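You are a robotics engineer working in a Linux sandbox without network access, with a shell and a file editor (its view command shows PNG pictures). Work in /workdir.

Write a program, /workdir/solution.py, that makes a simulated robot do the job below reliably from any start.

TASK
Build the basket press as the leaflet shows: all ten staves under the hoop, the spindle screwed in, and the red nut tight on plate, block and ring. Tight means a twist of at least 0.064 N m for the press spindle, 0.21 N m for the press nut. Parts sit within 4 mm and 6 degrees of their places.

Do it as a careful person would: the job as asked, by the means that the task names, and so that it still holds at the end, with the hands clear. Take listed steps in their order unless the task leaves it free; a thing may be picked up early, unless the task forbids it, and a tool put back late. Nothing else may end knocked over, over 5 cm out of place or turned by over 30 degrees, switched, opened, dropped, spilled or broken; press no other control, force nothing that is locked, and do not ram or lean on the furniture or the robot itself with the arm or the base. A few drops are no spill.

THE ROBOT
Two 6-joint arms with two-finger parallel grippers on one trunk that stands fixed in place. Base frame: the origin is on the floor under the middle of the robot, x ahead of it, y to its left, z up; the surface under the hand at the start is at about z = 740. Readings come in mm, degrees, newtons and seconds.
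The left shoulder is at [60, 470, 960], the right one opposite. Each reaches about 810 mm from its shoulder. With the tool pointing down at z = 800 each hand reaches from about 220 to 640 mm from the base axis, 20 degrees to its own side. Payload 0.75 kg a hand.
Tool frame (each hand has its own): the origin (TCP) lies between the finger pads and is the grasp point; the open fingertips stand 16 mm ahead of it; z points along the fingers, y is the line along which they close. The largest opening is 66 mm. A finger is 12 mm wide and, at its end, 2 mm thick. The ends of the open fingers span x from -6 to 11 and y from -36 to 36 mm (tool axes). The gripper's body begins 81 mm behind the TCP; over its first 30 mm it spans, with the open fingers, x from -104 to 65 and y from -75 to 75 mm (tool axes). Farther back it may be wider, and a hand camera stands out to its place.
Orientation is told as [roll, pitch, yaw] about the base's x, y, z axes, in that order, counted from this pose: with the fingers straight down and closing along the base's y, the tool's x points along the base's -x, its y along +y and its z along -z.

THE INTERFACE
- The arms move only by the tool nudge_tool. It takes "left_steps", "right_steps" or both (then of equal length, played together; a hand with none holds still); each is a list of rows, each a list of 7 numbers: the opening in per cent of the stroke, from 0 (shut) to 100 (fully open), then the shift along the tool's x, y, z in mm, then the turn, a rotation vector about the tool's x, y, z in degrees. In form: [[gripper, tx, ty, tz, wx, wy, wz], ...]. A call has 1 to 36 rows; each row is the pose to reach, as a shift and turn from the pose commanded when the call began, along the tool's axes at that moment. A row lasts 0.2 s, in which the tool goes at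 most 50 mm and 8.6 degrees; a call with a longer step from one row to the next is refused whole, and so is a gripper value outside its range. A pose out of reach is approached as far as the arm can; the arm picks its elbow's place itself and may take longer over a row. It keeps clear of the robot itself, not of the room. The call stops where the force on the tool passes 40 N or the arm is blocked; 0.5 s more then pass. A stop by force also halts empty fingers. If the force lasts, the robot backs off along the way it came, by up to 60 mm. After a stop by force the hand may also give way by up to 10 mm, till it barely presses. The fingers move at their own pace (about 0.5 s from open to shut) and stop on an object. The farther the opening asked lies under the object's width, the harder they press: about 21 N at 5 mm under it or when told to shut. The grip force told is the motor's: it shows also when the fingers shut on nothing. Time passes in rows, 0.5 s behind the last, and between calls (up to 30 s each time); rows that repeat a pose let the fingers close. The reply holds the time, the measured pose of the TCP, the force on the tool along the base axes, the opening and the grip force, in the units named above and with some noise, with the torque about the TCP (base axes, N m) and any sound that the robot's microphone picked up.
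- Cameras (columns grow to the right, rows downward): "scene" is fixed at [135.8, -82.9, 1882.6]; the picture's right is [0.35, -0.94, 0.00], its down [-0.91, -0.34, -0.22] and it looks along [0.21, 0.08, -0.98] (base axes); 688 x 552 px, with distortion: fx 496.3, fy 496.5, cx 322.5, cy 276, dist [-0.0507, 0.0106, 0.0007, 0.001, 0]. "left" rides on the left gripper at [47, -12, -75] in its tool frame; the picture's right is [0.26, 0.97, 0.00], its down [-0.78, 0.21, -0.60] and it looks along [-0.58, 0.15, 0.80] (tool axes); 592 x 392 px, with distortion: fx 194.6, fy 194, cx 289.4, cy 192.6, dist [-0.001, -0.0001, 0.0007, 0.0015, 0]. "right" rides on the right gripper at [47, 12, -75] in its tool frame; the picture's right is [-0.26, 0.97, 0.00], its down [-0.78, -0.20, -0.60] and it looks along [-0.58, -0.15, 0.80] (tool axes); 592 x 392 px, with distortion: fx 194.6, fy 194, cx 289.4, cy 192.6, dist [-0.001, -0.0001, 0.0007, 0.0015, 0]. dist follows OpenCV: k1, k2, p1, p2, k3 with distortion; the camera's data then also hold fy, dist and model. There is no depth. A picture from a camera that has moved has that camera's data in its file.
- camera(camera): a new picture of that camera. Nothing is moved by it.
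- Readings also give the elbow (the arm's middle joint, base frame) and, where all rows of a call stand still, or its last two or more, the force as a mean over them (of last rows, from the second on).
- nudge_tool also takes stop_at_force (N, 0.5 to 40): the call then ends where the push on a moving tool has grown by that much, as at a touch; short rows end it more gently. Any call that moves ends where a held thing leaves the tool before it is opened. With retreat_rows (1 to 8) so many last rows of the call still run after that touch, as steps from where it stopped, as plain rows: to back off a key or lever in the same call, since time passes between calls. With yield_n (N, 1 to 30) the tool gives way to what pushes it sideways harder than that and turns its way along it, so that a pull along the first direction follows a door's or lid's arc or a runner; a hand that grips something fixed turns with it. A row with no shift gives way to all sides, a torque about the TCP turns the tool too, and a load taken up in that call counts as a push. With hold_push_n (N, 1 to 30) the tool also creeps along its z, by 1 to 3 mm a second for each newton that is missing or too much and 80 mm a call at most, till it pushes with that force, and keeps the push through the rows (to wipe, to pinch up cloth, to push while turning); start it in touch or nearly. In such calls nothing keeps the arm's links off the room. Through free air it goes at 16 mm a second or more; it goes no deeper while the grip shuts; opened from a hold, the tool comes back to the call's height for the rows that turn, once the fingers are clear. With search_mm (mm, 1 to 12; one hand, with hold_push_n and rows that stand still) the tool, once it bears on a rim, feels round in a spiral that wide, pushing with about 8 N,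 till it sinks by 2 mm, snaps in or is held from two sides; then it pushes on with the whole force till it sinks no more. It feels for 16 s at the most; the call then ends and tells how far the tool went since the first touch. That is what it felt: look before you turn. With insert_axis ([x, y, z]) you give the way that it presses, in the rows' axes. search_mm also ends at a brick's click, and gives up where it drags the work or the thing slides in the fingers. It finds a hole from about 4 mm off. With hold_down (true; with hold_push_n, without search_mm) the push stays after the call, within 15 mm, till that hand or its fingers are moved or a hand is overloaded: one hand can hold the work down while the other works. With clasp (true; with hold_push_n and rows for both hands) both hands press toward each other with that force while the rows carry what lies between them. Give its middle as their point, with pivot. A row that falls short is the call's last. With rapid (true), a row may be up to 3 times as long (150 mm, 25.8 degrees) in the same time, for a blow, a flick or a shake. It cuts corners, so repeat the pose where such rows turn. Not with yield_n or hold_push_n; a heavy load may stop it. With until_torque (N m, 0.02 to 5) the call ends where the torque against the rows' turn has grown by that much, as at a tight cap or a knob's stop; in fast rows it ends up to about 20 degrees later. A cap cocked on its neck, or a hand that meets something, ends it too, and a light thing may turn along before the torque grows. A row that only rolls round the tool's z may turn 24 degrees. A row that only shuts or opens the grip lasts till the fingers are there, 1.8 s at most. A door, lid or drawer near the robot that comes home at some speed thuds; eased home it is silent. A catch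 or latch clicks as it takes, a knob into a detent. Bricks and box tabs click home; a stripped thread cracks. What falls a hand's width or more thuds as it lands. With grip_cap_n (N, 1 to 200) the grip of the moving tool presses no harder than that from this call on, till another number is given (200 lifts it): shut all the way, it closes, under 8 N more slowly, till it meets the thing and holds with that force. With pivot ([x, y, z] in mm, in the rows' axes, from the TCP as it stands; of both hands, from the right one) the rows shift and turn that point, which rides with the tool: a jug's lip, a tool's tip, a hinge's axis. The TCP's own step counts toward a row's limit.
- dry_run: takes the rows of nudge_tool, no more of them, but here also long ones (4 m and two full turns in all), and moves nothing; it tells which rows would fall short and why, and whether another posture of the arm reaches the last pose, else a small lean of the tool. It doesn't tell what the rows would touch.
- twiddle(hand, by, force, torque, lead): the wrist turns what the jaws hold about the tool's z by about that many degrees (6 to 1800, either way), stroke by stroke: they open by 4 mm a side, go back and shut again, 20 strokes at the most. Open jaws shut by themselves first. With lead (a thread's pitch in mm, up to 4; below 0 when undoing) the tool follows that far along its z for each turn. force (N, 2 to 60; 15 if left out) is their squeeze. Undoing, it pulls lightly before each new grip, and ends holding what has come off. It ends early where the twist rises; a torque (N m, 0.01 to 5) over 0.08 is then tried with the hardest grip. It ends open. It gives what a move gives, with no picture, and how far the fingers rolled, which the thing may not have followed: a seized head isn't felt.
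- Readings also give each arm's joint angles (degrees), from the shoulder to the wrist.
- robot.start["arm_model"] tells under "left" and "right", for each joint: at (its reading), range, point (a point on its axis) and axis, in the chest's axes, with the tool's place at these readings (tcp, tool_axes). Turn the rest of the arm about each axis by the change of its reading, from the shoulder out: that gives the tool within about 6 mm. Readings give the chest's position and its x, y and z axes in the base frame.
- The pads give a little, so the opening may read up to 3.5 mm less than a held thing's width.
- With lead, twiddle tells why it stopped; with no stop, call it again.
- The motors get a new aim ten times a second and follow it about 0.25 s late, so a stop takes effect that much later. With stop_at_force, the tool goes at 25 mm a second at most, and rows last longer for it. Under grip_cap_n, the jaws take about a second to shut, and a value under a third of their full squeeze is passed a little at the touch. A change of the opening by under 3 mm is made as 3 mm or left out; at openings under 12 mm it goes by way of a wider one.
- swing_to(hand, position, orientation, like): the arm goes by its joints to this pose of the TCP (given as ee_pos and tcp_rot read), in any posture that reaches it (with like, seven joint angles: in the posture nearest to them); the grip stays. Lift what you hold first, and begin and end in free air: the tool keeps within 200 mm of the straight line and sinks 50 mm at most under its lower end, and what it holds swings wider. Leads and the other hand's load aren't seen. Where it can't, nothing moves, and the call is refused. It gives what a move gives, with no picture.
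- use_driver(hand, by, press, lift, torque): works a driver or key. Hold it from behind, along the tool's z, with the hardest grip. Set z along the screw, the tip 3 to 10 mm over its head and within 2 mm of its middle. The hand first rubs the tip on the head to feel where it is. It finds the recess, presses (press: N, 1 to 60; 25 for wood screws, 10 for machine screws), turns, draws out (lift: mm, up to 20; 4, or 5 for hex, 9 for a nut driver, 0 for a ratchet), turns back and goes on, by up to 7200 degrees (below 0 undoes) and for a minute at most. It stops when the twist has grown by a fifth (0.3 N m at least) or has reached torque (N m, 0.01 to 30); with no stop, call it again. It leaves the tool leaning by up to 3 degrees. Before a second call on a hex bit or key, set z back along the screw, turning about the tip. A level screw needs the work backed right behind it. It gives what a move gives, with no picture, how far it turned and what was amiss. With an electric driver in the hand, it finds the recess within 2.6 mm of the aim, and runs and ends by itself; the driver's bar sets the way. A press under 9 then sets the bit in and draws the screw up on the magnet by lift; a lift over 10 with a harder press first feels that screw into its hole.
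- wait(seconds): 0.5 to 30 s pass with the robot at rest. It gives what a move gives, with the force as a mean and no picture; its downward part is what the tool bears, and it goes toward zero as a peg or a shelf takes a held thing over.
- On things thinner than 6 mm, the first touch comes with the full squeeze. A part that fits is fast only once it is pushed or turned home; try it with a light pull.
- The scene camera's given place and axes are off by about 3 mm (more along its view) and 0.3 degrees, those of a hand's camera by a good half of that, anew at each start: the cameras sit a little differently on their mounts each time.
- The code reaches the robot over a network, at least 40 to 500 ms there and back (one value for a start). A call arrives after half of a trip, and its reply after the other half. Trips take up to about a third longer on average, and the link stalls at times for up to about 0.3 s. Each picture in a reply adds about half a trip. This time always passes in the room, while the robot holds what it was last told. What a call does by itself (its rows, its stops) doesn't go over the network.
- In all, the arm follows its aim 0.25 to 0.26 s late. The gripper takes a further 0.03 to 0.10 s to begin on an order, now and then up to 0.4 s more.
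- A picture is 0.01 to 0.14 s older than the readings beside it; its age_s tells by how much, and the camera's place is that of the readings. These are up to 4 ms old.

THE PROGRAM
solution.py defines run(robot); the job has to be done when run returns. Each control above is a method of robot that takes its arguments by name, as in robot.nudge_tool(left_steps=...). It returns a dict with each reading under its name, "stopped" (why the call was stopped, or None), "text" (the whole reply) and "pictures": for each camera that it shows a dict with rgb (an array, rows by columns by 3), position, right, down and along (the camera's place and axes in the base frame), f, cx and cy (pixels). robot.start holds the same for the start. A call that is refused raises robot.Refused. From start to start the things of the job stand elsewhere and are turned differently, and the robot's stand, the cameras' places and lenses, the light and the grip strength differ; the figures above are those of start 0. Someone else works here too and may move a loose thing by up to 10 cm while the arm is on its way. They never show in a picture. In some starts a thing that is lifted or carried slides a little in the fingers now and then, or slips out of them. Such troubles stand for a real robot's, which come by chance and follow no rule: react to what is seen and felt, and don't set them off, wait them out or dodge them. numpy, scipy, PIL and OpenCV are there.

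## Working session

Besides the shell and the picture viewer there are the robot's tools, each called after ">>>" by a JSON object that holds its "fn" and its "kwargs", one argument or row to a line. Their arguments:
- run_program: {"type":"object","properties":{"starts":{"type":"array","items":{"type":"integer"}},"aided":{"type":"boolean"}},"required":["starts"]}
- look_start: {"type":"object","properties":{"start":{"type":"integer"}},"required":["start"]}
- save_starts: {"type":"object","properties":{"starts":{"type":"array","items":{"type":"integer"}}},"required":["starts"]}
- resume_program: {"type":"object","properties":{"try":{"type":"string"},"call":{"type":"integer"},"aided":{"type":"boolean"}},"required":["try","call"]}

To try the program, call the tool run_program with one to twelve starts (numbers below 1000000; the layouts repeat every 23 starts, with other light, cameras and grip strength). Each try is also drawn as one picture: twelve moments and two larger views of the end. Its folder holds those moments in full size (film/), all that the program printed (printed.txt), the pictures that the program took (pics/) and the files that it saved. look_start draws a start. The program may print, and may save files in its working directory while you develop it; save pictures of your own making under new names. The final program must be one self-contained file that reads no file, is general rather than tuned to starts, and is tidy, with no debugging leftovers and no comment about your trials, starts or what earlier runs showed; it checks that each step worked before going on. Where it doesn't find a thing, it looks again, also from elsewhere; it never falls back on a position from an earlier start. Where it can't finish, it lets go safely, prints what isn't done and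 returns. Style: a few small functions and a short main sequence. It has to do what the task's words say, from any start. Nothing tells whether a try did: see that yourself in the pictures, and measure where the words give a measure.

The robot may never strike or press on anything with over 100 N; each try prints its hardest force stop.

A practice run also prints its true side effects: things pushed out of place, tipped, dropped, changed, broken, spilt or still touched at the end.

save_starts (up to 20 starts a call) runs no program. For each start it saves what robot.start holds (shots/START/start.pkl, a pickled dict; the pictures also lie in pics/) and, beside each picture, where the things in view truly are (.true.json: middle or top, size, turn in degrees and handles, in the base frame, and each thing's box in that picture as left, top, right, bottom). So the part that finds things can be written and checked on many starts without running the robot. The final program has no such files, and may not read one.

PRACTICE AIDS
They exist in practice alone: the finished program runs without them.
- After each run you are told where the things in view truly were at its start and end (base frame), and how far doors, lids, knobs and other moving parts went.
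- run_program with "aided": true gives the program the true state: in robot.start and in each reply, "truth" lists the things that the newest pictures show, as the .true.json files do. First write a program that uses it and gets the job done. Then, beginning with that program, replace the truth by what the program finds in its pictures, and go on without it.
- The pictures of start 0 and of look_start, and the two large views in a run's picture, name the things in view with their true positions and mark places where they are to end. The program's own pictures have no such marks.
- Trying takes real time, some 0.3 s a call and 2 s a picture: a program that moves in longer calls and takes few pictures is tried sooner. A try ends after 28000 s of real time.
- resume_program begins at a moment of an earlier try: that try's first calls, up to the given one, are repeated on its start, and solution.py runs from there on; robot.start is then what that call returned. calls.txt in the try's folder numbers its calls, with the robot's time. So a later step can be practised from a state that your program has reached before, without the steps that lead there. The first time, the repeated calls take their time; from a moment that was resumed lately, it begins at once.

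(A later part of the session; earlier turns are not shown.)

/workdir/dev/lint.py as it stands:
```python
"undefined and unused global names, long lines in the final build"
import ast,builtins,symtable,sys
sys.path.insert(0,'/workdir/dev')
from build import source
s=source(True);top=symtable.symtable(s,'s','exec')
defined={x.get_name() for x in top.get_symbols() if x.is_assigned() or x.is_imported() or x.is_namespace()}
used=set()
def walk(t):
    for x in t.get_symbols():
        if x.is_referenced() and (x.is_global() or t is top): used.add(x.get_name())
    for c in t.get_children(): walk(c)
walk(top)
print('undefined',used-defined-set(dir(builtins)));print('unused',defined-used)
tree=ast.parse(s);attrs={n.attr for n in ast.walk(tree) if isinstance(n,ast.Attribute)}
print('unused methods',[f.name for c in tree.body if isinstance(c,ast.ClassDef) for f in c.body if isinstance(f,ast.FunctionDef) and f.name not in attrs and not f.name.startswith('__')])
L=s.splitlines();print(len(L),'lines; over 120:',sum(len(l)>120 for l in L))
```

```bash
cd /workdir; cat src/e_plan.py src/f_survey.py
```

```text
# ---------------------------------------------------------------- free space

ROOMY = 18.                       # the least gap kept while swinging
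REST = {side: ik(side, pose(leaning(0, 0), (270, y, 1090))) for side, y in (('left', 400), ('right', -400))}


def other_at_rest(cell, arm):
    return [REST[cell.other(arm).side]]


def joint_path(stops):
    """Even steps through these joint readings, none of which takes the hand much over 30 mm."""
    reached = np.cumsum([0, *norm(np.diff(stops, axis=0) * [650, 650, 500, 260, 300, 230], axis=1) + 1e-6])
    at = np.linspace(0, reached[-1], int(reached[-1] / 30) + 2)[1:]
    return np.array([np.interp(at, reached, angles) for angles in np.transpose(stops)]).T


class Space:
    """What one arm has to keep clear of: things, fences, and the other arm as it stands or in the postures given."""

    def __init__(self, cell, arm, postures=None, without=(), loaded=True):
        self.arm, other = arm, cell.other(arm)
        solids = [(t.body, t.pose(), 0) for t in cell.things if t is not arm.held and t not in without]
        solids += [(b, T, 0) for b, T in [STAND, *cell.fences]]
        pads = 4 if other.held else 12, 12, 12, 12        # the part in the other hand shows where its fingers are
        for q in [other.q] if postures is None else postures:
            bodies = arm_bodies(other.side, q, other.opening or other.width, other.link.pose(q))
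            solids += [(*body, pad) for body, pad in zip(bodies, pads)]
        self.solids = [(b, inv(T), tf(T, b.cloud), pad) for b, T, pad in solids]
        self.centres = np.array([tf(T, b.middle) for b, T, _ in solids])
        self.radii = np.array([b.radius + pad for b, _, pad in solids])
        self.load = [(arm.held.body, arm.held.local())] if arm.held and loaded else []

    def gap(self, q, opening, gap=ROOMY):
        """The least gap at these joint readings, up to the one given."""
        tool = self.arm.link.pose(q)
        for body, T in arm_bodies(self.arm.side, q, opening, tool) + [(b, tool @ T) for b, T in self.load]:
            cloud, back = tf(T, body.cloud), inv(T)
            gap = min(gap, cloud[:, 2].min() - TABLE)
            for i in np.flatnonzero(norm(self.centres - tf(T, body.middle), axis=1) < self.radii + body.radius + gap):
                other, to_other, points, pad = self.solids[i]
                limit = gap + pad
                gap = min(other.distance(tf(to_other, cloud), limit), body.distance(tf(back, points), limit)) - pad
        return gap

    def way_out(self, T, opening, shortest=36):
        """The straight shift that takes the hand from T into the open with most room to spare, or None."""
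        q = self.arm.link.solve(T)
        if q is None:
            return None
        floor, home = min(self.gap(q, opening) - .7, 4), heading(SHOULDER[self.arm.side] - T[:3, 3])
        ways = [UP, -T[:3, 2]] + [rot(2, home + radians(a)) @ rot(1, radians(t)) @ UP
                                  for t, a in product((25, 55, 80), (0, 50, -50, 100, -100, 180))]
        best, least = None, np.inf
        for k, way in enumerate(ways):
            cost = 60. * (k > 1)
            for length in (6, 12, 24, 36, 50, 65, 80, 100, 120, 145):
                q = self.arm.link.solve(shifted(T, length * way))
                gap = -np.inf if q is None else self.gap(q, opening)
                cost += (ROOMY - gap) ** 2 + 10
                if gap < floor or cost > least:
                    break
                total = cost + 20 * (ROOMY - gap) ** 2
                if gap > 9 and length >= shortest and total < least:
                    best, least = length * way, total
        return best

    def crowding(self, path, floor, limit):
        """What a path costs for its length and for gaps that don't grow from floor at its ends up to 40 mm."""
        cost = len(path) / 4
        for i, q in enumerate(path):
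            need = min(floor + 4 * min(i, len(path) - 1 - i), 40)
            gap = self.gap(q, self.arm.width, need)
            cost += (need - gap) ** 2 / max(gap, 1)
            if gap < min(floor, 4) or cost > limit:
                return np.inf
        return cost

    def righted(self, q):
        """The readings with the wrist turned so that the load hangs upright, as far as the wrist allows."""
        T = self.arm.link.pose(q) @ pose(p=(0, 0, -HAND_LENGTH))
        axis = np.cross((T @ self.load[0][1])[:3, 2], UP)
        for share in (1, .7, .4):
            R = Rotation.from_rotvec(share * axis).as_matrix() @ T[:3, :3]
            level = self.arm.link.solve(pose(R, T[:3, 3] + HAND_LENGTH * R[:, 2]))
            if level is not None and abs(level - q).max() < 1.2:
                return level
        return q

    def swing(self, a, b):
        """Joint readings that lead through free air from a to b, or None. An upright load is kept so."""
        upright = self.load and all((self.arm.link.pose(q) @ self.load[0][1])[2, 2] > .95 for q in (a, b))
        floor = min(self.gap(q, self.arm.width) for q in (a, b)) - 1.5
        raised, rest = np.array([0, -1., 0, 0, 0, 0]), REST[self.arm.side]
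        best, least = None, np.inf
        for via, (i, j) in product(([], [rest]), sorted(product((0, .15, .35), repeat=2), key=sum)):
            path = joint_path([a, a + i * raised, *via, b + j * raised, b])
            if upright:
                path = joint_path([a, *map(self.righted, path[2:-2:3]), b])
            cost = self.crowding(path, floor, least)
            best, least = (path, cost) if cost < least else (best, least)
            if least < len(path) / 4 + 2:
                break
        return best

    def lead_out(self, q):
        """Joint readings that go straight on from q, far out into the open."""
        T = self.arm.link.pose(q)
        out = self.way_out(T, self.arm.width, 80)
        stops = [] if out is None else [self.arm.link.solve(shifted(T, share * out)) for share in (.5, 1)]
        return [q] + [stop for stop in stops if stop is not None]

    def route(self, a, b):
        """As swing, but with straight stretches at both ends if there is no other way."""
        if (path := self.swing(a, b)) is not None:
            return path
        first, last = self.lead_out(a), self.lead_out(b)
        path = self.swing(first[-1], last[-1])
        return None if path is None else joint_path([*first, *path, *last[::-1]])


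# ---------------------------------------------------------------- grips

# The slants are leans and turns of the hand that a lying part follows as the fingers close on it.
Grip = namedtuple('Grip', 'tool width spread cost slants', defaults=[[(0, 0)]])


def pinch(azimuth, tilt, low, level, y=0.):
    """Tool pose whose finger ends reach down to low and lie squarely on the part's axis at the height level."""
    slope, rise, R = np.tan(abs(tilt)) + 1e-6, level - low, leaning(azimuth, tilt)
    behind, ahead = min(rise * slope, 14), np.clip(min(rise / slope, 14 / cos(tilt) - rise * slope), 0, 14)
    forward = np.copysign(1, tilt) * np.array([cos(azimuth), sin(azimuth), 0])
    return pose(R, (0, y, low) - forward * (ahead - behind) / 2 - R @ (PAD[int(tilt >= 0)], 0, TIP))


def family(width, spread, low, level, cost=0., azimuth=0, y=0., tilts=range(-60, 81, 10)):
    """Grips that differ in tilt; a positive tilt keeps the camera under the fingers, where it sees the part."""
    return [Grip(pinch(radians(azimuth), radians(t), low, level, y), width, spread,
                 cost + ((t - 20) / 25) ** 2 + 2 * (t < 0)) for t in tilts]


def lying(width, spread, thickness, places, roll=0, leans=(0,), yaws=(0,)):
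    """Grips from above on a long part that lies on its side, at these places along it."""
    low, slants = max(thickness - 20, 3), radians(list(product(leans, yaws)))
    return [Grip(flat(0, 0, z, radians(roll)) @ pose(rot(1, -pi / 2), (thickness / 2, 0, 0))
                 @ pinch(azimuth, radians(lean) * -cos(azimuth), low, (low + thickness) / 2), width, spread,
                 k + azimuth + ((lean - 20) / 15) ** 2, slants)
            for (k, z), azimuth, lean in product(enumerate(places), (0, pi), range(0, 51, 10))]


def overturned(kind):
    """The pose of a part that stands on its head."""
    return pose(rot(0, pi), BODIES[kind].high * UP)


def from_below(kind, x, grips):
    """These grips, at x off the axis of a part that stands on its head."""
    return [grip._replace(tool=overturned(kind) @ flat(x, 0, 0) @ grip.tool) for grip in grips]


GRIPS = {
    'stave': [g for low, level, cost in ((78, 89, 0), (86, 93, 1), (90, 95, 3))
              for g in family(10, 20, low, level, cost) + family(28, 36, low, level, cost + 1, 90)]
    + [g for azimuth in (72, 108) for g in family(29.5, 38, 82, 90, 20, azimuth, tilts=range(40, 81, 10))],
    'hoop': [g for y in (60.3, -60.3) for g in family(16, 26, 3, 15, y=y)],
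    'spindle': family(13.4, 30, 118, 132, tilts=range(0, 81, 10)),
    'plate': family(41.6, 56, 62, 75) + family(41.6, 56, 73, 81, 1),
    'block': family(52, OPEN, 5, 13),
    'ring': family(36, 50, 3, 7),
    'nut': [g for a in range(-40, 41, 20) for g in family(30, 44, 5, 14, (a / 40) ** 2, a, tilts=range(-20, 71, 10))],
}
PASSING_GRIPS = {                 # these leave the part's top to the other hand
    'spindle': family(13.4, 30, 58, 68, -6, tilts=(70, 80)),
    'stave': [g._replace(cost=g.cost + 30) for g in lying(10, 24, 28, [10]) + lying(28, 38, 10, [10], 90)],
    'nut': [Grip(pose(rot(0, roll), (-28, 0, 17.5)) @ pinch(azimuth, radians(30) * cos(azimuth), -5, 0), 10, 22, azimuth)
            for roll, azimuth in product((pi / 2, -pi / 2), (0, pi))],
}
FALLEN_GRIPS = {
    'stave': lying(10, 24, 28, (88, 72, 55), leans=(0, -15, 15, -28, 28), yaws=(0, -20, 20))
    + [g for spread in (42, 35) for g in lying(28, spread, 10, (88, 72, 55), 90, yaws=(0, -20, 20))],
    'spindle': lying(13.4, 30, 13.4, (128, 100, 63)),
}
OVERTURNED_GRIPS = {
    'hoop': from_below('hoop', 66.3, [g for a in (90, -90) for g in family(5, 16, 7, 13, 0, a, tilts=(0, 15, 30))]),
    'nut': from_below('nut', -28, family(10, 24, 4, 8.5, tilts=(-10, 0, 10))),
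}


def evenly(count):
    """Angles round the circle, each at no cost."""
    return {2 * pi * i / count: 0 for i in range(count)}


def symmetries(kind):
    """The turns after which a part looks as before."""
    turns = [flat(0, 0, 0, angle) for angle in evenly(2 if kind in ('stave', 'nut') else 24)]
    return turns + [T @ pose(rot(0, pi), (0, 0, 100)) for T in turns if kind == 'stave']


# ---------------------------------------------------------------- choosing hand and grip

class Seat(namedtuple('Seat', 'parent local angles mouth drops sweep back', defaults=[0, 0])):
    """A place for a part, at local on parent or on the table, that takes it at any of the angles (at their cost).

    The part meets it from the height mouth on, may be let go at one of the heights drops,
    and, if it is to be screwed, is turned back by the angle back and then on to sweep beyond where it began.
    """

    def pose(self, height=0., angle=0.):
        return (self.parent.pose() if self.parent else np.eye(4)) @ self.local @ flat(0, 0, height, angle)

    def height(self, thing):
        return (inv(self.pose()) @ thing.pose())[2, 3]

    def under(self, thing):
        """Whether the thing is down on this seat."""
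        return norm((inv(self.pose()) @ thing.pose())[:3, 3] * (.6, .6, 1)) < 4.5 and thing.upright()


class Offer(Seat):
    """A place in the air where one hand holds a part out for the other."""


End = namedtuple('End', 'cost choice poses')
Plan = namedtuple('Plan', 'cost arm grip take give')
CLEAR_RAY = rot(1, radians(-13)) @ UP      # where a hand camera looks past its fingers
HOVER = 14.                       # how high over the mouth a part arrives


def strain(q):
    """How awkward a posture is: elbow or wrist nearly straight, a joint near its stop, or the forearm twisted."""
    if q is None or (q < JOINT_LOW).any() or (q > JOINT_HIGH).any():
        return np.inf
    near = np.maximum(radians(20) - np.minimum(q - JOINT_LOW, JOINT_HIGH - q), 0)
    return (near ** 3).sum() / radians(8) ** 3 + (q[3] / radians(70)) ** 2


def cramp(gap):
    return np.inf if gap < 1.2 else (max(0, 7 - gap) / 2) ** 2


def takes(things, grip):
    for thing in things:
        T = thing.pose()
        for turn, (lean, yaw) in product(symmetries(thing.kind), grip.slants[:1 if abs(T[2, 2]) > .5 else None]):
            pads = T @ turn @ grip.tool @ PADS
            tool = pose(rot(2, yaw) @ pads[:3, :3] @ rot(0, lean), pads[:3, 3]) @ inv(PADS)
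            if tool[2, 2] < .1:
                lifted = shifted(tool, (thing.depth + 8) * UP)
                yield End(25 * abs(lean) + 35 * abs(yaw), (thing, inv(T) @ tool), [tool, lifted])


def gives(seat, grip):
    T = seat.pose()
    for (angle, cost), drop in product(seat.angles.items(), seat.drops):
        swept = [(drop, angle + turn) for turn in np.linspace(seat.back, -seat.sweep, 5) if seat.sweep]
        poses = [T @ flat(0, 0, *stage) @ grip.tool for stage in [(drop, angle), (seat.mouth + HOVER, angle), *swept]]
        yield End(cost + (drop - seat.drops[0]) / 5, (angle, drop), poses)


def rated(arm, ends):
    """The ends within reach, with their strain added, the easiest first."""
    bias = inv(arm.link.pose(REST[arm.side])) @ fk(arm.side, REST[arm.side])
    ends = [e._replace(cost=e.cost + max(strain(ik(arm.side, T @ bias)) for T in e.poses)) for e in ends]
    return sorted((e for e in ends if e.cost < np.inf), key=lambda e: e.cost)


def roomiest(space, grip, ends, limit):
    """Of rated ends the best once the gaps count too; its cost is infinite if none stays under limit."""
    best = End(np.inf, None, [])
    for end in ends:
        if end.cost >= min(limit, best.cost):
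            break
        postures = [space.arm.link.solve(T) for T in end.poses]
        if all(q is not None for q in postures):
            cost = end.cost + cramp(min(space.gap(q, grip.spread) for q in postures))
            if cost < min(limit, best.cost) and space.way_out(end.poses[0], grip.spread) is not None:
                best = end._replace(cost=cost)
    return best


def choose(cell, things, seat, grips, arms):
    """The best plan to take one of the things and put it on the seat. Either may be left out."""
    free, options = [End(0, None, [])], []
    for arm, grip in product(arms, grips):
        giving = rated(arm, gives(seat, grip)) if seat else free
        taking = giving and (rated(arm, takes(things, grip)) if things else free)
        if taking:
            options.append(Plan(grip.cost + taking[0].cost + giving[0].cost, arm, grip, taking, giving))
    best, spaces = Plan(60., None, None, None, None), {}
    for arm in arms:
        parked = other_at_rest(cell, arm)
        spaces[arm] = (Space(cell, arm, None if cell.other(arm).held else parked, loaded=False),
                       Space(cell, arm, parked, things, loaded=False))
    for bound, arm, grip, taking, giving in sorted(options, key=lambda plan: plan.cost):
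        if bound >= best.cost:
            break
        room = best.cost - grip.cost
        give = roomiest(spaces[arm][1], grip, giving, room - taking[0].cost) if seat else free[0]
        take = roomiest(spaces[arm][0], grip, taking, room - give.cost) if things else free[0]
        if take.cost + give.cost < room:
            best = Plan(grip.cost + take.cost + give.cost, arm, grip, take, give)
    return best


def viewpoints(space, target, distances, rolls=(0,)):
    """Easy postures in the open from which the arm's camera looks at the target."""
    arm = space.arm
    for turn, tilt, distance, roll in product(range(-45, 46, 15), (15, 35, 55, 70), distances, rolls):
        R = leaning(heading(target - SHOULDER[arm.side]) + radians(turn), radians(tilt), radians(roll))
        q = arm.link.solve(pose(R, target - R @ (distance * CLEAR_RAY + arm.mount[:3, 3])))
        if strain(q) < 6 and space.gap(q, OPEN, 30) > 29:
            yield q


def vantage(cell, arm, things, postures=None):
    """The posture in which the arm's camera sees most edges of the things, or None."""
    view = cell.view(arm, cell.robot.start['pictures'][arm.side])

    def seen(q):
        view.stances[arm.link] = q, OPEN
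        return sum(np.sqrt(len(view.visible(thing, view.eye(), view.occluders())[0])) for thing in things)

    return max(viewpoints(Space(cell, arm, postures), things[0].middle(), (200, 260, 340, 450)), key=seen, default=None)
# ---------------------------------------------------------------- finding things

MESH = 2.                         # mm per cell of the maps
BENCH = (130, 898), (-700, 596)
YAWS = {'base': range(-18, 18, 6), 'leaflet': range(-8, 9, 2), 'rack': range(0, 180, 3), 'nut': range(0, 180, 8),
        'holder': range(0, 90, 10)}
STATIONS = [[(350, 360, -5, -8), (450, 360, 22, -8), (450, 100, 22, -8), (350, 100, -5, -8)],     # x, y, tilt, azimuth
            [(300, 230, -15, -8), (540, 420, 45, 0), (540, 220, 45, -8), (480, 40, 38, -25)]]
PROPPED = (6, 6, 6, 8, 8, 4)      # how far off a first find may be if the thing rests on another
UNSEEN = Body(box((200, 900), (-700, 900), (TABLE, 915))), np.eye(4)
NEXT_DOOR = 440.                  # how far to the left of the base the next workplace begins
NEXT_WORKPLACE = Body(box((150, 900), (NEXT_DOOR, 1200), (TABLE, 860)), box((150, 900), (700, 1200), (TABLE, 960)))


def plan_edges(parts):
    """The level edges that show from above, by height: places and doubled directions, as complex numbers."""
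    eye, out = np.array([0, 0, 1e5]), {}
    solids = [(solid, T) for body, T in parts for solid in body.solids]
    lines = [tf(T, line) for solid, T in solids for line in solid.edges(tf(inv(T), eye))]
    for a, b in (pair for line in lines for pair in pairwise(line) if abs(pair[0][2] - pair[1][2]) < .1):
        n = int(norm(b - a) / MESH) + 1
        points = a + (np.arange(n)[:, None] + .5) / n * (b - a)
        hidden = np.any([solid.hides(tf(inv(T), eye), tf(inv(T), points), -.6) for solid, T in solids], axis=0)
        for x, y, z in points[~hidden]:
            out.setdefault(round(z / 4) * 4, []).append((x + 1j * y, norm(b - a) / n * np.exp(2j * heading(b - a))))
    return {z: np.array(edges).T for z, edges in out.items()}


def edge_map(view, X, Y, z):
    """The picture's edges laid onto the plane at that height, as doubled directions."""
    uv = view.project(np.dstack([X, Y, np.full_like(X, TABLE + z)]), view.eye())
    return edge_field(view.sample(uv)) * view.inside(uv)


def match_map(edges, spectra, yaw, slack):
    """How well the edges, turned by yaw, match all pictures at each place, give or take slack."""
    total, stencils, size = sum(abs(d).sum() for _, d in edges.values()), {}, 2 * int(slack / MESH) + 1
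    for z, (places, directions) in edges.items():
        stencil, at = np.zeros_like(spectra[0][z]), np.round(places * np.exp(1j * yaw) / MESH)
        np.add.at(stencil, (at.real.astype(int), at.imag.astype(int)), directions * np.exp(2j * yaw) / total)
        stencils[z] = fft2(stencil).conj()
    matches = (ifft2(sum(spectrum[z] * stencils[z] for z in edges)).real.clip(0) for spectrum in spectra)
    return cv2.blur(sum(cv2.dilate(m, np.ones((size, size))) ** 2 for m in matches), (size // 2 | 1,) * 2)


def candidates(cell, thing, views, slack):
    """Places on the table where the thing may stand, the likeliest first."""
    kit = cell.kit(thing)
    edges = plan_edges([(thing.body, np.eye(4))] + [(t.body, t.local()) for t in kit[1:]])
    X, Y = np.meshgrid(*[np.arange(*span, MESH) for span in BENCH], indexing='ij')
    spectra = [{z: fft2(edge_map(view, X, Y, z)) for z in edges} for view in views]
    score, turned = np.zeros_like(X), np.zeros_like(X)
    for yaw in radians(YAWS.get(thing.kind, [0])):
        match = match_map(edges, spectra, yaw, slack)
        turned[match > score], score = yaw, np.maximum(score, match)
    score[Y > cell.the('base').pose()[1, 3] + NEXT_DOOR] = 0
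    ground = np.c_[X.ravel(), Y.ravel(), np.full(X.size, TABLE + 3)]
    for other in (t for t in cell.things if t not in kit and t.parent is None):
        points = tf(inv(other.pose()), ground)
        score[np.min([s.distance(points) for s in other.body.solids], axis=0).reshape(X.shape) < 8] = 0
    while score.max() > 0:
        best = np.unravel_index(score.argmax(), score.shape)
        yield flat(X[best], Y[best], TABLE, turned[best])
        score[np.hypot(X - X[best], Y - Y[best]) < 25] = 0


def rests(cell, thing, spot, slack):
    """How a thing may rest at that spot, as arguments of put. After a fall it may be propped up or on its head."""
    sigma = (slack * .7, 25 if thing.kind == 'leaflet' else slack * .7, .2, .1, .1, 4)
    yield spot, sigma
    if cell.work and cell.work.thing is thing:
        sides = [spot, spot @ overturned('hoop')] if thing.kind == 'hoop' else [spot]
        yield from ((T, sigma) for T in sides[1:])
        yield from ((shifted(T, 6 * UP), PROPPED) for T in sides)


def find(cell, thing, views):
    """Looks for a thing that stands on the table. Returns whether it is there."""
    belief, slack, scored = cell.belief, 24 if thing.kind == 'base' else 8, []
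    x, P, spots = belief.x, belief.P, islice(candidates(cell, thing, views, slack), 4)
    for place in (place for spot in spots for place in rests(cell, thing, spot, slack)):
        belief.x, belief.P = x, P
        thing.put(*place)
        scored.append((fit_all(views, cell.kit(thing), .55) - .08 * (place[1] is PROPPED), place, belief.x, belief.P))
        if scored[-1][0] > .8:
            break
    say('  find', thing.kind, [(round(float(t[0]), 2), t[1][0][:2, 3].tolist()) for t in scored])  #dbg
    for share, place, *state in sorted(scored, key=lambda entry: -entry[0])[:2]:
        thing.put(*place)
        belief.x, belief.P = state
        if thing.kind == 'leaflet' and share > .3:      # an obstacle only: its shape is too rough to learn from
            T, belief.x, belief.P = thing.pose(), x, P
            thing.put(T, ON_TABLE)
            return True
        if share > .55 or share > .3 and refit(inspect(cell, cell.kit(thing)), cell.kit(thing), [thing]) > SEEN:
            return True
    belief.x, belief.P = x, P
    thing.put(NOWHERE, ON_TABLE)
    return False


def scan(cell, stations):
    """Pictures of the table: one from above with the arms out of the way, and one from each hand at each station."""
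    for arm in sorted(cell.arms, key=lambda arm: -abs(arm.link.pose()[1, 3])):
        park(cell, arm)
    views = [cell.view()]
    for arm in (arm for arm in cell.arms if not arm.held):
        side = np.sign(SHOULDER[arm.side][1])
        for x, y, tilt, azimuth in stations:
            q = arm.link.solve(pose(leaning(side * radians(azimuth), radians(tilt)), (x, side * y, 985)))
            if q is not None:
                travel(cell, arm, q)
                views.append(cell.view(arm))
        park(cell, arm)
    return views


def look_around(cell, target):
    """Pictures of a place from directions that lie far apart, never twice the same."""
    for arm in cell.arms:
        park(cell, arm)
    views, target = [cell.view()], target + cell.rng.normal(size=3) * 10
    for arm, count in zip(sorted(cell.arms, key=lambda arm: -norm(target - SHOULDER[arm.side])), (4, 7)):
        def novelty(q):
            ray = unit(tf(arm.link.pose(q), arm.mount[:3, 3]) - target)
            apart = min(norm(ray - unit(view.eye()[:3, 3] - target)) for view in views)
            return apart + ray[2] / 2 + cell.rng.random() / 10

        postures = list(viewpoints(Space(cell, arm), target, (260, 340)))
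        while postures and len(views) < count:
            postures.sort(key=novelty)
            with suppress(Trouble):
                travel(cell, arm, postures.pop())
                views.append(cell.view(arm))
                refit(views[-1:], cell.landmarks(), [arm.link])
        park(cell, arm)
    return views


def survey(cell, things):
    """Finds these things, wherever they stand. Till then the arms keep above all that may be on the table."""
    views = []
    cell.fences.append(UNSEEN)
    try:
        for stations in STATIONS:
            views += scan(cell, stations)
            things = [thing for thing in things if not find(cell, thing, views)]
            if not things:
                return
    finally:
        cell.fences.pop()
    raise Trouble('not found: ' + ', '.join(thing.kind for thing in things))


def calibrate(cell, arm):
    """Looks at the base from those postures in which the hand's place is least sure."""
    postures = list(viewpoints(Space(cell, arm), cell.the('base').pose()[:3, 3], [330], (0, 60, -60, 120, -120)))
    for _ in range(4):
        say('  doubt', np.percentile([arm.link.doubt(q) for q in postures], [0, 50, 100]), len(postures))  #dbg
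        postures.sort(key=lambda q: arm.link.doubt(q) * cell.rng.uniform(.95, 1))
        travel(cell, arm, postures.pop())
        before = arm.link.pose()  #dbg
        refit([cell.view(arm)], cell.landmarks(), [arm.link])
        say('  calibrated', np.degrees(arm.q), err(arm.link.pose(), before))  #dbg
    park(cell, arm)


def find_parts(cell):
    survey(cell, [thing for thing in cell.things if thing.parent is None])
    base = cell.the('base')
    cell.fences = [(NEXT_WORKPLACE, flat(0, base.pose()[1, 3], 0)), (leaflet_body(900), cell.the('leaflet').pose())]
    for arm in cell.arms:
        calibrate(cell, arm)
```

```bash
cd /workdir; cat src/g_handle.py src/i_main.py; cat dev/z6.py; python3 dev/lint.py
```

```text
# ---------------------------------------------------------------- picking and placing

RIM = circle_points(12, 0, 6)
OFFER = Offer(None, flat(380, 0, 840), {radians(a): 0 for a in (-90, -75, 75, 90)}, 0, (0,))
HIGH_OFFER = Offer(None, flat(380, 0, 880), evenly(12), 0, (0,))
SIDEWAYS = [Offer(None, pose(rot(0, a), (360, 0, 920)), {pi / 2: 0, -pi / 2: 0}, 0, (0,)) for a in (pi / 2, -pi / 2)]
OFFSETS = np.array([(0, 0), (0, 0), (1.5, 0), (-.8, 1.3), (-.8, -1.3)])


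def shows(views, things):
    """How many pieces of the things' edges lie in these pictures."""
    return sum(len(view.edgelets(things)[0]) for view in views) if things else 0


def sight(cell, eyes, anchor, without=None):
    """New pictures, fitted to the anchor and its parts, and to all else if little of that shows.

    Returns them and the share of the edges found.
    """
    views, loose = [cell.view(eye) for eye in eyes], [eye.link for eye in eyes]
    kit = [t for t in cell.kit(anchor) if t is not without] if anchor else []
    others, count = [t for t in cell.landmarks() if t not in kit and t is not without], shows(views, kit)
    if count < 60 + 40 * (kit[:1] != [cell.the('base')]) and shows(views, others) > 30:
        refit(views, others, loose)
    if not kit or anchor.kind == 'base' and count < 25:
        return views, 1
    return views, refit(views, kit, loose + [anchor] * (anchor.kind != 'base'))


def watch(cell, arm, eyes, anchor=None):
    """Finds out anew how the held part lies in the fingers and over the anchor."""
    thing, (views, share) = arm.held, sight(cell, eyes, anchor)
    if share < SEEN:
        raise Trouble(f'the place for the {thing.kind} is not where it was')
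    shiny = thing.kind == 'spindle'               # the near camera cannot tell the distance of shiny steel
    first, second = (views[1:], []) if shiny else (views[:1], views[1:])
    thing.loosen(.3 * shiny)
    if first and refit(first, [thing], [thing]) < SEEN and shows(first, [thing]) >= 25 * shiny:
        hanging = inv(thing.pivot) @ thing.local()
        swings = [thing.pivot @ pose(rot(1, radians(a))) @ hanging for a in (0, 20, -20, 40, -40)]
        if guess(first, thing, [(T, np.multiply(IN_HAND, 7), arm.link, thing.pivot) for T in swings]) < SEEN - .1:
            raise Trouble(f'the {thing.kind} has shifted in the fingers')
    if second:
        thing.loosen(1)
        refit(second, [thing], [])


def turned(A, B):
    return norm(rotvec(A[:3, :3].T @ B[:3, :3]))


def reach_for(cell, arm, thing, tool, opening):
    """Sets the open fingers at the pose tool in the thing's frame, looking on the way that it is still there."""
    if not cell.other(arm).held:
        park(cell, cell.other(arm))
    leave(cell, arm)
    arm.grip(opening)
    back, space = approach(cell, arm, thing.pose() @ tool, 45), Space(cell, arm)
    postures = {length: arm.link.solve(shifted(thing.pose() @ tool, length * back)) for length in range(8, 45, 4)}
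    back *= next((length for length, q in postures.items() if q is not None and space.gap(q, opening) > 6.5), 45)
    for look in range(3):
        if sight(cell, [arm], thing.parent if isinstance(thing.parent, Thing) else thing)[1] < SEEN:
            raise Trouble(f'the {thing.kind} is not where it was')
        if not look or turned(arm.link.pose(), thing.pose() @ tool) > radians(2.5) and look < 2:
            arm.line(shifted(thing.pose() @ tool, back))
        else:
            break
    for share in (1, .5, 0):
        arm.settle(np.zeros(3), (thing.pose() @ tool)[:3, 3] + share * back, 1.3 if share else .8)


def close_on(arm, grip, name):
    arm.grip(0)
    if abs(arm.width - grip.width + 1) > 3.5:
        raise Trouble(f'the fingers missed the {name}')


def pick(cell, arm, grip, thing, tool):
    """Takes the thing from where it stands, or from the other hand, with the tool at that pose in its frame."""
    other, support, doubt = cell.other(arm), thing.parent, 1 if thing.upright() else 3
    reach_for(cell, arm, thing, tool, grip.spread)
    miss = inv(arm.link.pose()) @ thing.pose() @ tool
    close_on(arm, grip, thing.kind)
    say('  gripped', arm.width, 'miss', miss[:3, 3], np.degrees(rotvec(miss[:3, :3])))  #dbg
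    squared = twist([miss[0, 3], 0, miss[2, 3], 0, rotvec(miss[:3, :3])[1], 0])
    thing.put(squared @ inv(grip.tool), np.multiply(IN_HAND, doubt), arm.link, PADS)
    arm.held, thing.grip = thing, grip
    if other.held:
        other.held = None
        other.grip(grip.spread + 10)
        park(cell, other)
    elif support and support.kind != 'base':
        support.loosen(.3)
    arm.settle(np.zeros(3), arm.link.pose()[:3, 3] + (thing.depth + 10) * UP, 3)
    thing.depth = 0
    leave(cell, arm)
    refit([cell.view(arm)], [thing], [thing])
    say('  in hand', err(thing.local() @ grip.tool, np.eye(4)), truth(cell, thing))  #dbg


def align(cell, arm, seat, angle, offset, eyes):
    """Brings the held part square over the seat, its foot a little above the mouth."""
    thing = arm.held
    swivels = thing.kind == 'spindle'             # a touch at its foot turns it in the fingers
    for look in range(5):
        if not look or turned(thing.pose(), seat.pose(0, angle)) > radians(2) and look < 3:
            arm.line(seat.pose(seat.mouth + 7 + 6 * swivels, angle) @ inv(thing.local()))
        watch(cell, arm, eyes, seat.parent)
        if swivels and seat.sweep and turned(thing.local(), inv(thing.grip.tool)) > radians(8):
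            raise Trouble('the spindle has turned in the fingers')
        goal = tf(seat.pose(seat.mouth + 5), (*offset, 0))
        miss = norm((goal - thing.pose()[:3, 3]) * [1, 1, .3])
        say('  align', err(thing.pose(), seat.pose(seat.mouth + 5, angle)), truth(cell, thing))  #dbg
        arm.settle(thing.local()[:3, 3], goal)
        if miss < 2.5 and (look > 1 or turned(thing.pose(), seat.pose(0, angle)) < radians(2)):
            return


def descend(arm, goal, mouth):
    """Lowers the held part's foot to the goal, or till it bears on something. Returns the way asked for in vain."""
    foot, owed, sunk = arm.held.local()[:3, 3], 0., 0.
    at = tf(arm.link.pose(), foot)
    while owed < (9 if sunk < 2 else 20) and at[2] > goal[2] + .5 and arm.force[2] < 20:
        across = (goal - at)[:2] * (at[2] > mouth + 1 + min(owed, 2))
        step = min(at[2] - goal[2] + 1, 1 if norm(across) > 1.2 else 5 if at[2] > mouth - 12 else 12)
        arm.slide(at, np.r_[across, -step])
        before, at = at, tf(arm.link.pose(), foot)
        sunk = before[2] - at[2]
        owed = max(owed * (sunk < max(.6 * step, 2)) + step - sunk, 0)
        say('  down', at - goal, '%.1f' % owed, arm.force)  #dbg
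    return owed


def wiggle(arm, seat, angle, drop):
    """Rocks a part that sticks on its way in. Returns the way asked for in vain, downward."""
    thing, height = arm.held, seat.height(arm.held)
    aim = max(height - 10, drop - 2)
    poses = [seat.pose(aim, angle + radians(a)) for a in (0, 1.5, 3, 1, -1, -3, -1, 1, 2, 0, 0)]
    if thing.kind == 'hoop' and height > seat.mouth - 4:      # circling catches the staves that lean outward
        poses = [shifted(poses[0], by) for by in circle_points(4, 0, 16)] + poses[-2:]
    arm.trace([T @ inv(thing.local()) for T in poses])
    say('  wiggled', err(arm.held.pose(), seat.pose(0, angle)), arm.force, truth(arm.cell, thing))  #dbg
    return max(seat.height(thing) - aim, 0)


def push_in(cell, arm, seat, angle, drop, offset, eyes):
    """Works the held part down for as long as it goes. Returns whether it is far enough in to be let go."""
    thing = arm.held
    for _ in range(8):
        owed = descend(arm, tf(seat.pose(drop), (*offset, -2 * (drop == 0))), seat.pose(seat.mouth)[2, 3])
        height = seat.height(thing)
        if height > drop + 4:
            owed = wiggle(arm, seat, angle, drop)
        if not drop + 4 < seat.height(thing) < height - 5:
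            break
    arm.link.loosen(3)
    watch(cell, arm, eyes, seat.parent)
    height = seat.height(thing)
    say('  height %.1f owed %.1f' % (height, owed), truth(cell, thing))  #dbg
    arm.shift(.7 * owed * UP)
    return height < max(drop + 3.5, min(seat.mouth - (5.5 if any(offset) else 8), drop + 25))


def start_thread(cell, arm, seat, angle, drop, offset, eyes):
    """Turns the held part into its thread. Returns whether it then holds against a pull."""
    hand = inv(arm.held.local())
    turns = *np.linspace(0, seat.back, 5)[1:], *np.linspace(seat.back, -seat.sweep, 9)[1:]
    with suppress(Trouble):                       # a thread may take with a jolt that stops the arm
        descend(arm, tf(seat.pose(drop), (*offset, -2)), seat.pose(seat.mouth)[2, 3])
        arm.trace([seat.pose(-5, angle + turn) @ hand for turn in turns])
    arm.line(seat.pose(-5, angle - seat.sweep) @ hand)
    at, asked = arm.link.pose()[:3, 3], 0
    for pull in (22, 12):
        arm.slide(at, pull * UP)
        asked, risen = asked + pull, arm.link.pose()[2, 3] - at[2]
        say('  pulled', arm.link.pose()[:3, 3] - at, arm.force, truth(arm.cell, arm.held))  #dbg
        if risen > 12:
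            break
        if arm.force[2] < -7:
            arm.shift(.7 * (risen - asked) * UP)
            return True
    return False


def lower(cell, arm, seat, angle, drop, eyes):
    """Lets the held part down into the seat, trying beside the first place if it won't go in."""
    thing = arm.held
    for offset in OFFSETS * (2 if thing.kind == 'hoop' else 1):
        align(cell, arm, seat, angle, offset, eyes)
        if (start_thread if seat.sweep else push_in)(cell, arm, seat, angle, drop, offset, eyes):
            return
        arm.slide(thing.pose()[:3, 3], max(seat.mouth + 7 - seat.height(thing), 0) * UP)
        thing.loosen(1)
    raise Trouble(f'the {thing.kind} does not go into its place')


def confirm(cell, thing, seat, angle, eyes):
    """Makes sure in new pictures that the thing is down on the seat."""
    there, play = seat.local @ flat(0, 0, 0, angle), IN_SEAT[thing.kind] if seat.parent else ON_TABLE
    sigma = np.add(play, (0, 0, 0, 1.5 * (thing.kind == 'stave'), 0, 10 * (thing.kind == 'nut')))
    thing.put(there, sigma, seat.parent)
    views = sight(cell, eyes, seat.parent, thing)[0]
    share = guess(views, thing, [(there, sigma + (0, 0, z, 0, 0, 0), seat.parent) for z in (0, 6)], 1)
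    share = share if share > SEEN else refit(views, [thing], [thing])
    say('  placed', err(thing.pose(), seat.pose(0, angle)), truth(cell, thing))  #dbg
    if share < SEEN or not seat.under(thing):
        raise Trouble(f'the {thing.kind} is not in its place')
    thing.put(shifted(thing.local(), (there - thing.local())[2, 3] * UP), play, seat.parent)


def best_end(cell, arm, seat, tool=None):
    """The best way to bring the held part to the seat, as it lies in the fingers now or with the tool as given."""
    grip = arm.held.grip._replace(tool=inv(arm.held.local()) if tool is None else tool)
    return roomiest(Space(cell, arm, loaded=False), grip, rated(arm, gives(seat, grip)), np.inf)


def show(cell, arm):
    """Holds the part out in the open for the other hand's camera, which sees how it leans."""
    end = best_end(cell, arm, OFFER._replace(angles=evenly(24)))
    if end.poses:
        travel(cell, arm, arm.link.solve(end.poses[0]))
        arm.held.loosen(2)
        watch(cell, arm, [arm] + post(cell, cell.other(arm), [arm.held]))
        say('  shown', err(arm.held.local() @ arm.held.grip.tool, np.eye(4)), truth(cell, arm.held))  #dbg
        park(cell, cell.other(arm))


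def place(cell, arm, seat, planned=None):
    """Puts the held part on the seat, lets go, and checks that it stands there."""
    thing, other, eyes = arm.held, cell.other(arm), [arm]
    planned = best_end(cell, arm, seat).choice or planned
    if planned is None:
        raise Trouble(f'no room to put the {thing.kind} down')
    angle, drop = planned

    def tool(height, turn=0.):
        return seat.pose(height, angle - turn) @ inv(thing.local())

    approach(cell, arm, tool(seat.mouth + HOVER), 12)
    views = sight(cell, eyes, seat.parent)[0]
    if refit(views, [thing], [thing] * (thing.kind != 'spindle')) < SEEN - .1 and thing.kind == 'spindle':
        raise Trouble('the spindle has shifted in the fingers')
    if thing.kind != 'stave' or not views[0].in_sight(tf(seat.pose(seat.mouth), RIM), views[0].eye(), []).all():
        arm.line(tool(seat.mouth + HOVER))
        stages = (drop, 0), (drop, -seat.back), (drop, seat.sweep), (drop + 50, seat.sweep)
        postures = [arm.link.solve(tool(*stage)) for stage in stages]
        eyes += post(cell, other, [thing, seat.parent or thing], [arm.q] + [q for q in postures if q is not None])
    lower(cell, arm, seat, angle, drop, eyes)
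    if thing.kind == 'hoop':
        arm.settle(thing.local()[:3, 3], seat.pose(seat.height(thing))[:3, 3])
    arm.grip(thing.grip.spread)
    arm.held, thing.depth = None, seat.mouth
    thing.put(seat.local @ flat(0, 0, 0, angle - seat.sweep), IN_SEAT[thing.kind], seat.parent)
    leave(cell, arm)
    for neighbour in cell.fitted:
        neighbour.loosen(1 if thing.kind == 'hoop' else .3)
    confirm(cell, thing, seat, angle - seat.sweep, eyes)
# ---------------------------------------------------------------- the job

PATIENCE = 6                      # mishaps in a row after which a step is given up


def stave_order(cell, pockets):
    """The order that leaves most room for the last pockets, and leaves these to a hand that can fetch the staves."""
    staves = [t for t in cell.every('stave') if t not in cell.fitted]
    full = {k: t for k, t in product(pockets, staves) if pocket(cell, k).under(t)}
    loose = [t for t in staves if t not in full.values()]
    far = {arm: bool(loose) and choose(cell, loose, None, usable_grips(cell, loose, [arm]), [arm]).cost > 20
           for arm in cell.arms}
    order, left, bare = [], list(pockets), copy(cell)
    bare.things = [t for t in cell.things if t not in full.values()]

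    def cost_as_last(k):
        bare.fences = cell.fences + [(BODIES['stave'], pocket(cell, j).pose()) for j in left if j != k]
        return 15 * (k in full) + min(choose(bare, [], pocket(cell, k), GRIPS['stave'], [arm]).cost
                                      + far[arm] * (12 if order else 40) for arm in cell.arms)

    while left:
        order.insert(0, min(left, key=cost_as_last))
        left.remove(order[0])
    return order


def set_staves(cell, pockets):
    """Fills these pockets. After a mishap, staves may be moved from one of them to another to make room."""
    del cell.fitted[pockets[0]:]
    for k in stave_order(cell, pockets):
        say('POCKET', k, mark(cell))  #dbg
        install(cell, 'stave', pocket(cell, k))


def hoop_seat(cell):
    return Seat(cell.the('base'), flat(0, 0, FLOOR + 85, radians(-72)), evenly(10), 15, (2, 5, 8))


def centre_hoop(cell, limit):
    """The staves have play in their pockets; shifts the hoop to the middle if they lean."""
    hoop, seat = cell.the('hoop'), hoop_seat(cell)

    def unsettle():
        for thing in cell.fitted:
            thing.loosen(1)

    for _ in range(4):
        if norm(hoop.local()[:2, 3]) < limit:
            return
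        _, arm, grip, take, _ = choose(cell, [hoop], None, GRIPS['hoop'], cell.arms)
        if arm is None:
            break
        reach_for(cell, arm, *take.choice, grip.spread)
        eyes = [arm] + post(cell, cell.other(arm), [hoop], [arm.q])
        close_on(arm, grip, 'hoop')
        for _ in range(4):
            unsettle()
            sight(cell, eyes, seat.parent)
            miss = (seat.pose() - hoop.pose())[:3, 3] * (1, 1, 0)
            say('  centring', miss, arm.force, truth(cell, hoop))  #dbg
            if norm(miss) < 1:
                break
            arm.settle(np.zeros(3), arm.link.pose()[:3, 3] + .8 * miss)
        arm.grip(grip.spread)
        leave(cell, arm)
        unsettle()
        confirm(cell, hoop, seat, 0, eyes)
    if norm(hoop.local()[:2, 3]) > 4:
        print('The hoop may sit too far off the middle.')


def look_over(cell):
    """Looks at the finished press, and puts the hoop right if it has shifted."""
    base = cell.the('base')
    for thing in cell.fitted:
        thing.loosen(.5)
    if refit(inspect(cell, [cell.the('hoop'), base]), cell.kit(base), [arm.link for arm in cell.arms]) < SEEN - .1:
        raise Trouble('the press does not look as it should')
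    say('  hoop', cell.the('hoop').local()[:3, 3], truth(cell, cell.the('hoop')))  #dbg
    centre_hoop(cell, 3)


STEPS = {
    'finding the parts': find_parts,
    'the first five staves': lambda cell: set_staves(cell, range(5)),
    'the other five staves': lambda cell: set_staves(cell, range(5, 10)),
    'the hoop': lambda cell: install(cell, 'hoop', hoop_seat(cell)),
    'centring the hoop': lambda cell: centre_hoop(cell, 2.4),
    'starting the spindle': lambda cell: install(cell, 'spindle', thread_seat(cell, -1, 30, back=30)),
    'screwing the spindle in': lambda cell: screw_spindle(cell, cell.the('spindle')),
    'the plate': lambda cell: install(cell, 'plate', axle_seat(cell, 0, 136, (3, 12, 20, 28, 36))),
    'the block': lambda cell: install(cell, 'block', axle_seat(cell, 88, 48, (3, 10, 18))),
    'the ring': lambda cell: install(cell, 'ring', axle_seat(cell, 110, 26, (3, 8))),
    'starting the nut': lambda cell: install(cell, 'nut', thread_seat(cell, 132.5, 46)),
    'tightening the nut': lambda cell: screw_nut(cell, cell.the('nut')),
    'the last look': look_over,
}


def attempt(cell, step):
    """Does a step, going on with it after a mishap for as long as that gets anywhere. Returns whether it is done."""
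    mishaps = []
    while mishaps.count(len(cell.fitted)) < PATIENCE:
        try:
            if not cell.__dict__.pop('mended', True): recover(cell)  #dbg
            if mishaps:
                recover(cell)
            STEPS[step](cell)
            return True
        except Exception as trouble:              # a calculation without a result is a reason to look again, too
            print(f'Trouble with {step}: {trouble}.')
            isinstance(trouble, Trouble) or say(traceback.format_exc())  #dbg
            say('TROUBLE', trouble, mark(cell))  #dbg
            mishaps.append(len(cell.fitted))
    return False


def stand_down(cell):
    """Sets down what is still held and takes the hands away."""
    with suppress(Exception):
        free_hands(cell)
    for arm in cell.arms:
        with suppress(Exception):
            park(cell, arm)


def run(robot):
    cell, undone = Cell(robot), list(STEPS)
    cell, undone = resumed(cell, undone)  #dbg
    say('STEP', undone[0], mark(cell, undone))  #dbg
    while undone and attempt(cell, undone[0]):
        undone.pop(0)
        say('STEP', undone[:1], mark(cell, undone))  #dbg
    stand_down(cell)
    print('Not done: ' + ', '.join(undone) if undone else 'The press is built.')
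"views rebuilt from the pictures of a final-build run"
import lib,os,types
from lib import *
from PIL import Image
lib.say=lambda *a:None
def build(start,places,seated):
    st=pickle.load(open(f'/workdir/shots/{start}/start.pkl','rb'));cell=Cell(types.SimpleNamespace(start=st,time=0,truth=[]))
    for k,(x,y,a) in places.items(): cell.the(k).put(flat(x,y,TABLE,radians(a)),ON_TABLE if k!='base' else (1,1,.1,.05,.05,1))
    base=cell.the('base')
    for k,t in enumerate(cell.every('stave')): t.put(POCKETS[k],IN_SEAT['stave'],base)
    cell.the('hoop').put(hoop_seat(cell).local,IN_SEAT['hoop'],base)
    for k,h in (('spindle',-10),('plate',0),('block',88),('ring',110)):
        if k in seated: cell.the(k).put(flat(0,0,FLOOR+h),IN_SEAT[k],base)
    return cell
def view(cell,run,n):
    f=glob.glob(f'/workdir/runs/{run}/pics/%03d_*.png'%n)[0];p=json.load(open(f[:-3]+'json'));p['rgb']=np.array(Image.open(f).convert('RGB'))
    name=f[:-4].split('_')[-1];p['tag']=(name,n);arm={a.side:a for a in cell.arms}.get(name)
    for a in cell.arms: a.link.note(ik(a.side,camera_pose(p)@inv(a.mount)) if a is arm else REST[a.side]);a.width=66
    v=cell.view(arm,p);refit([v],cell.landmarks(),[arm.link] if arm else []);return v
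def numbers(run,lo,hi):
    return [n for n in sorted(int(os.path.basename(f).split('_')[0]) for f in glob.glob(f'/workdir/runs/{run}/pics/*.png')) if lo<=n<=hi]
if __name__=='__main__':
    from replay import overlay
    run='068_start187';cell=build(187,dict(base=(545,35,0),rack=(556.5,261,-98),holder=(558,-246,-119)),('spindle','plate','block','ring'))
    groups={'a':(890,906),'b':(1055,1071),'c':(1416,1432),'d':(1721,1738)};out={}
    for n in numbers(run,850,888): view(cell,run,n)
    for g,(lo,hi) in groups.items():
        views=[view(cell,run,n) for n in numbers(run,lo,hi)];nut=cell.the('nut')
        spot=next(candidates(cell,nut,views,8));nut.put(spot,(5,5,.2,.1,.1,4));print(g,spot[:2,3],'%.2f'%fit_all(views,[nut]),nut.pose()[:2,3]);lib.register()
        cell.robot=None;pickle.dump((cell,views),open(f'/tmp/nut_187{g}.pkl','wb'));nut.put(NOWHERE,ON_TABLE)
undefined set()
unused {'run'}
unused methods []
2467 lines; over 120: 1
```

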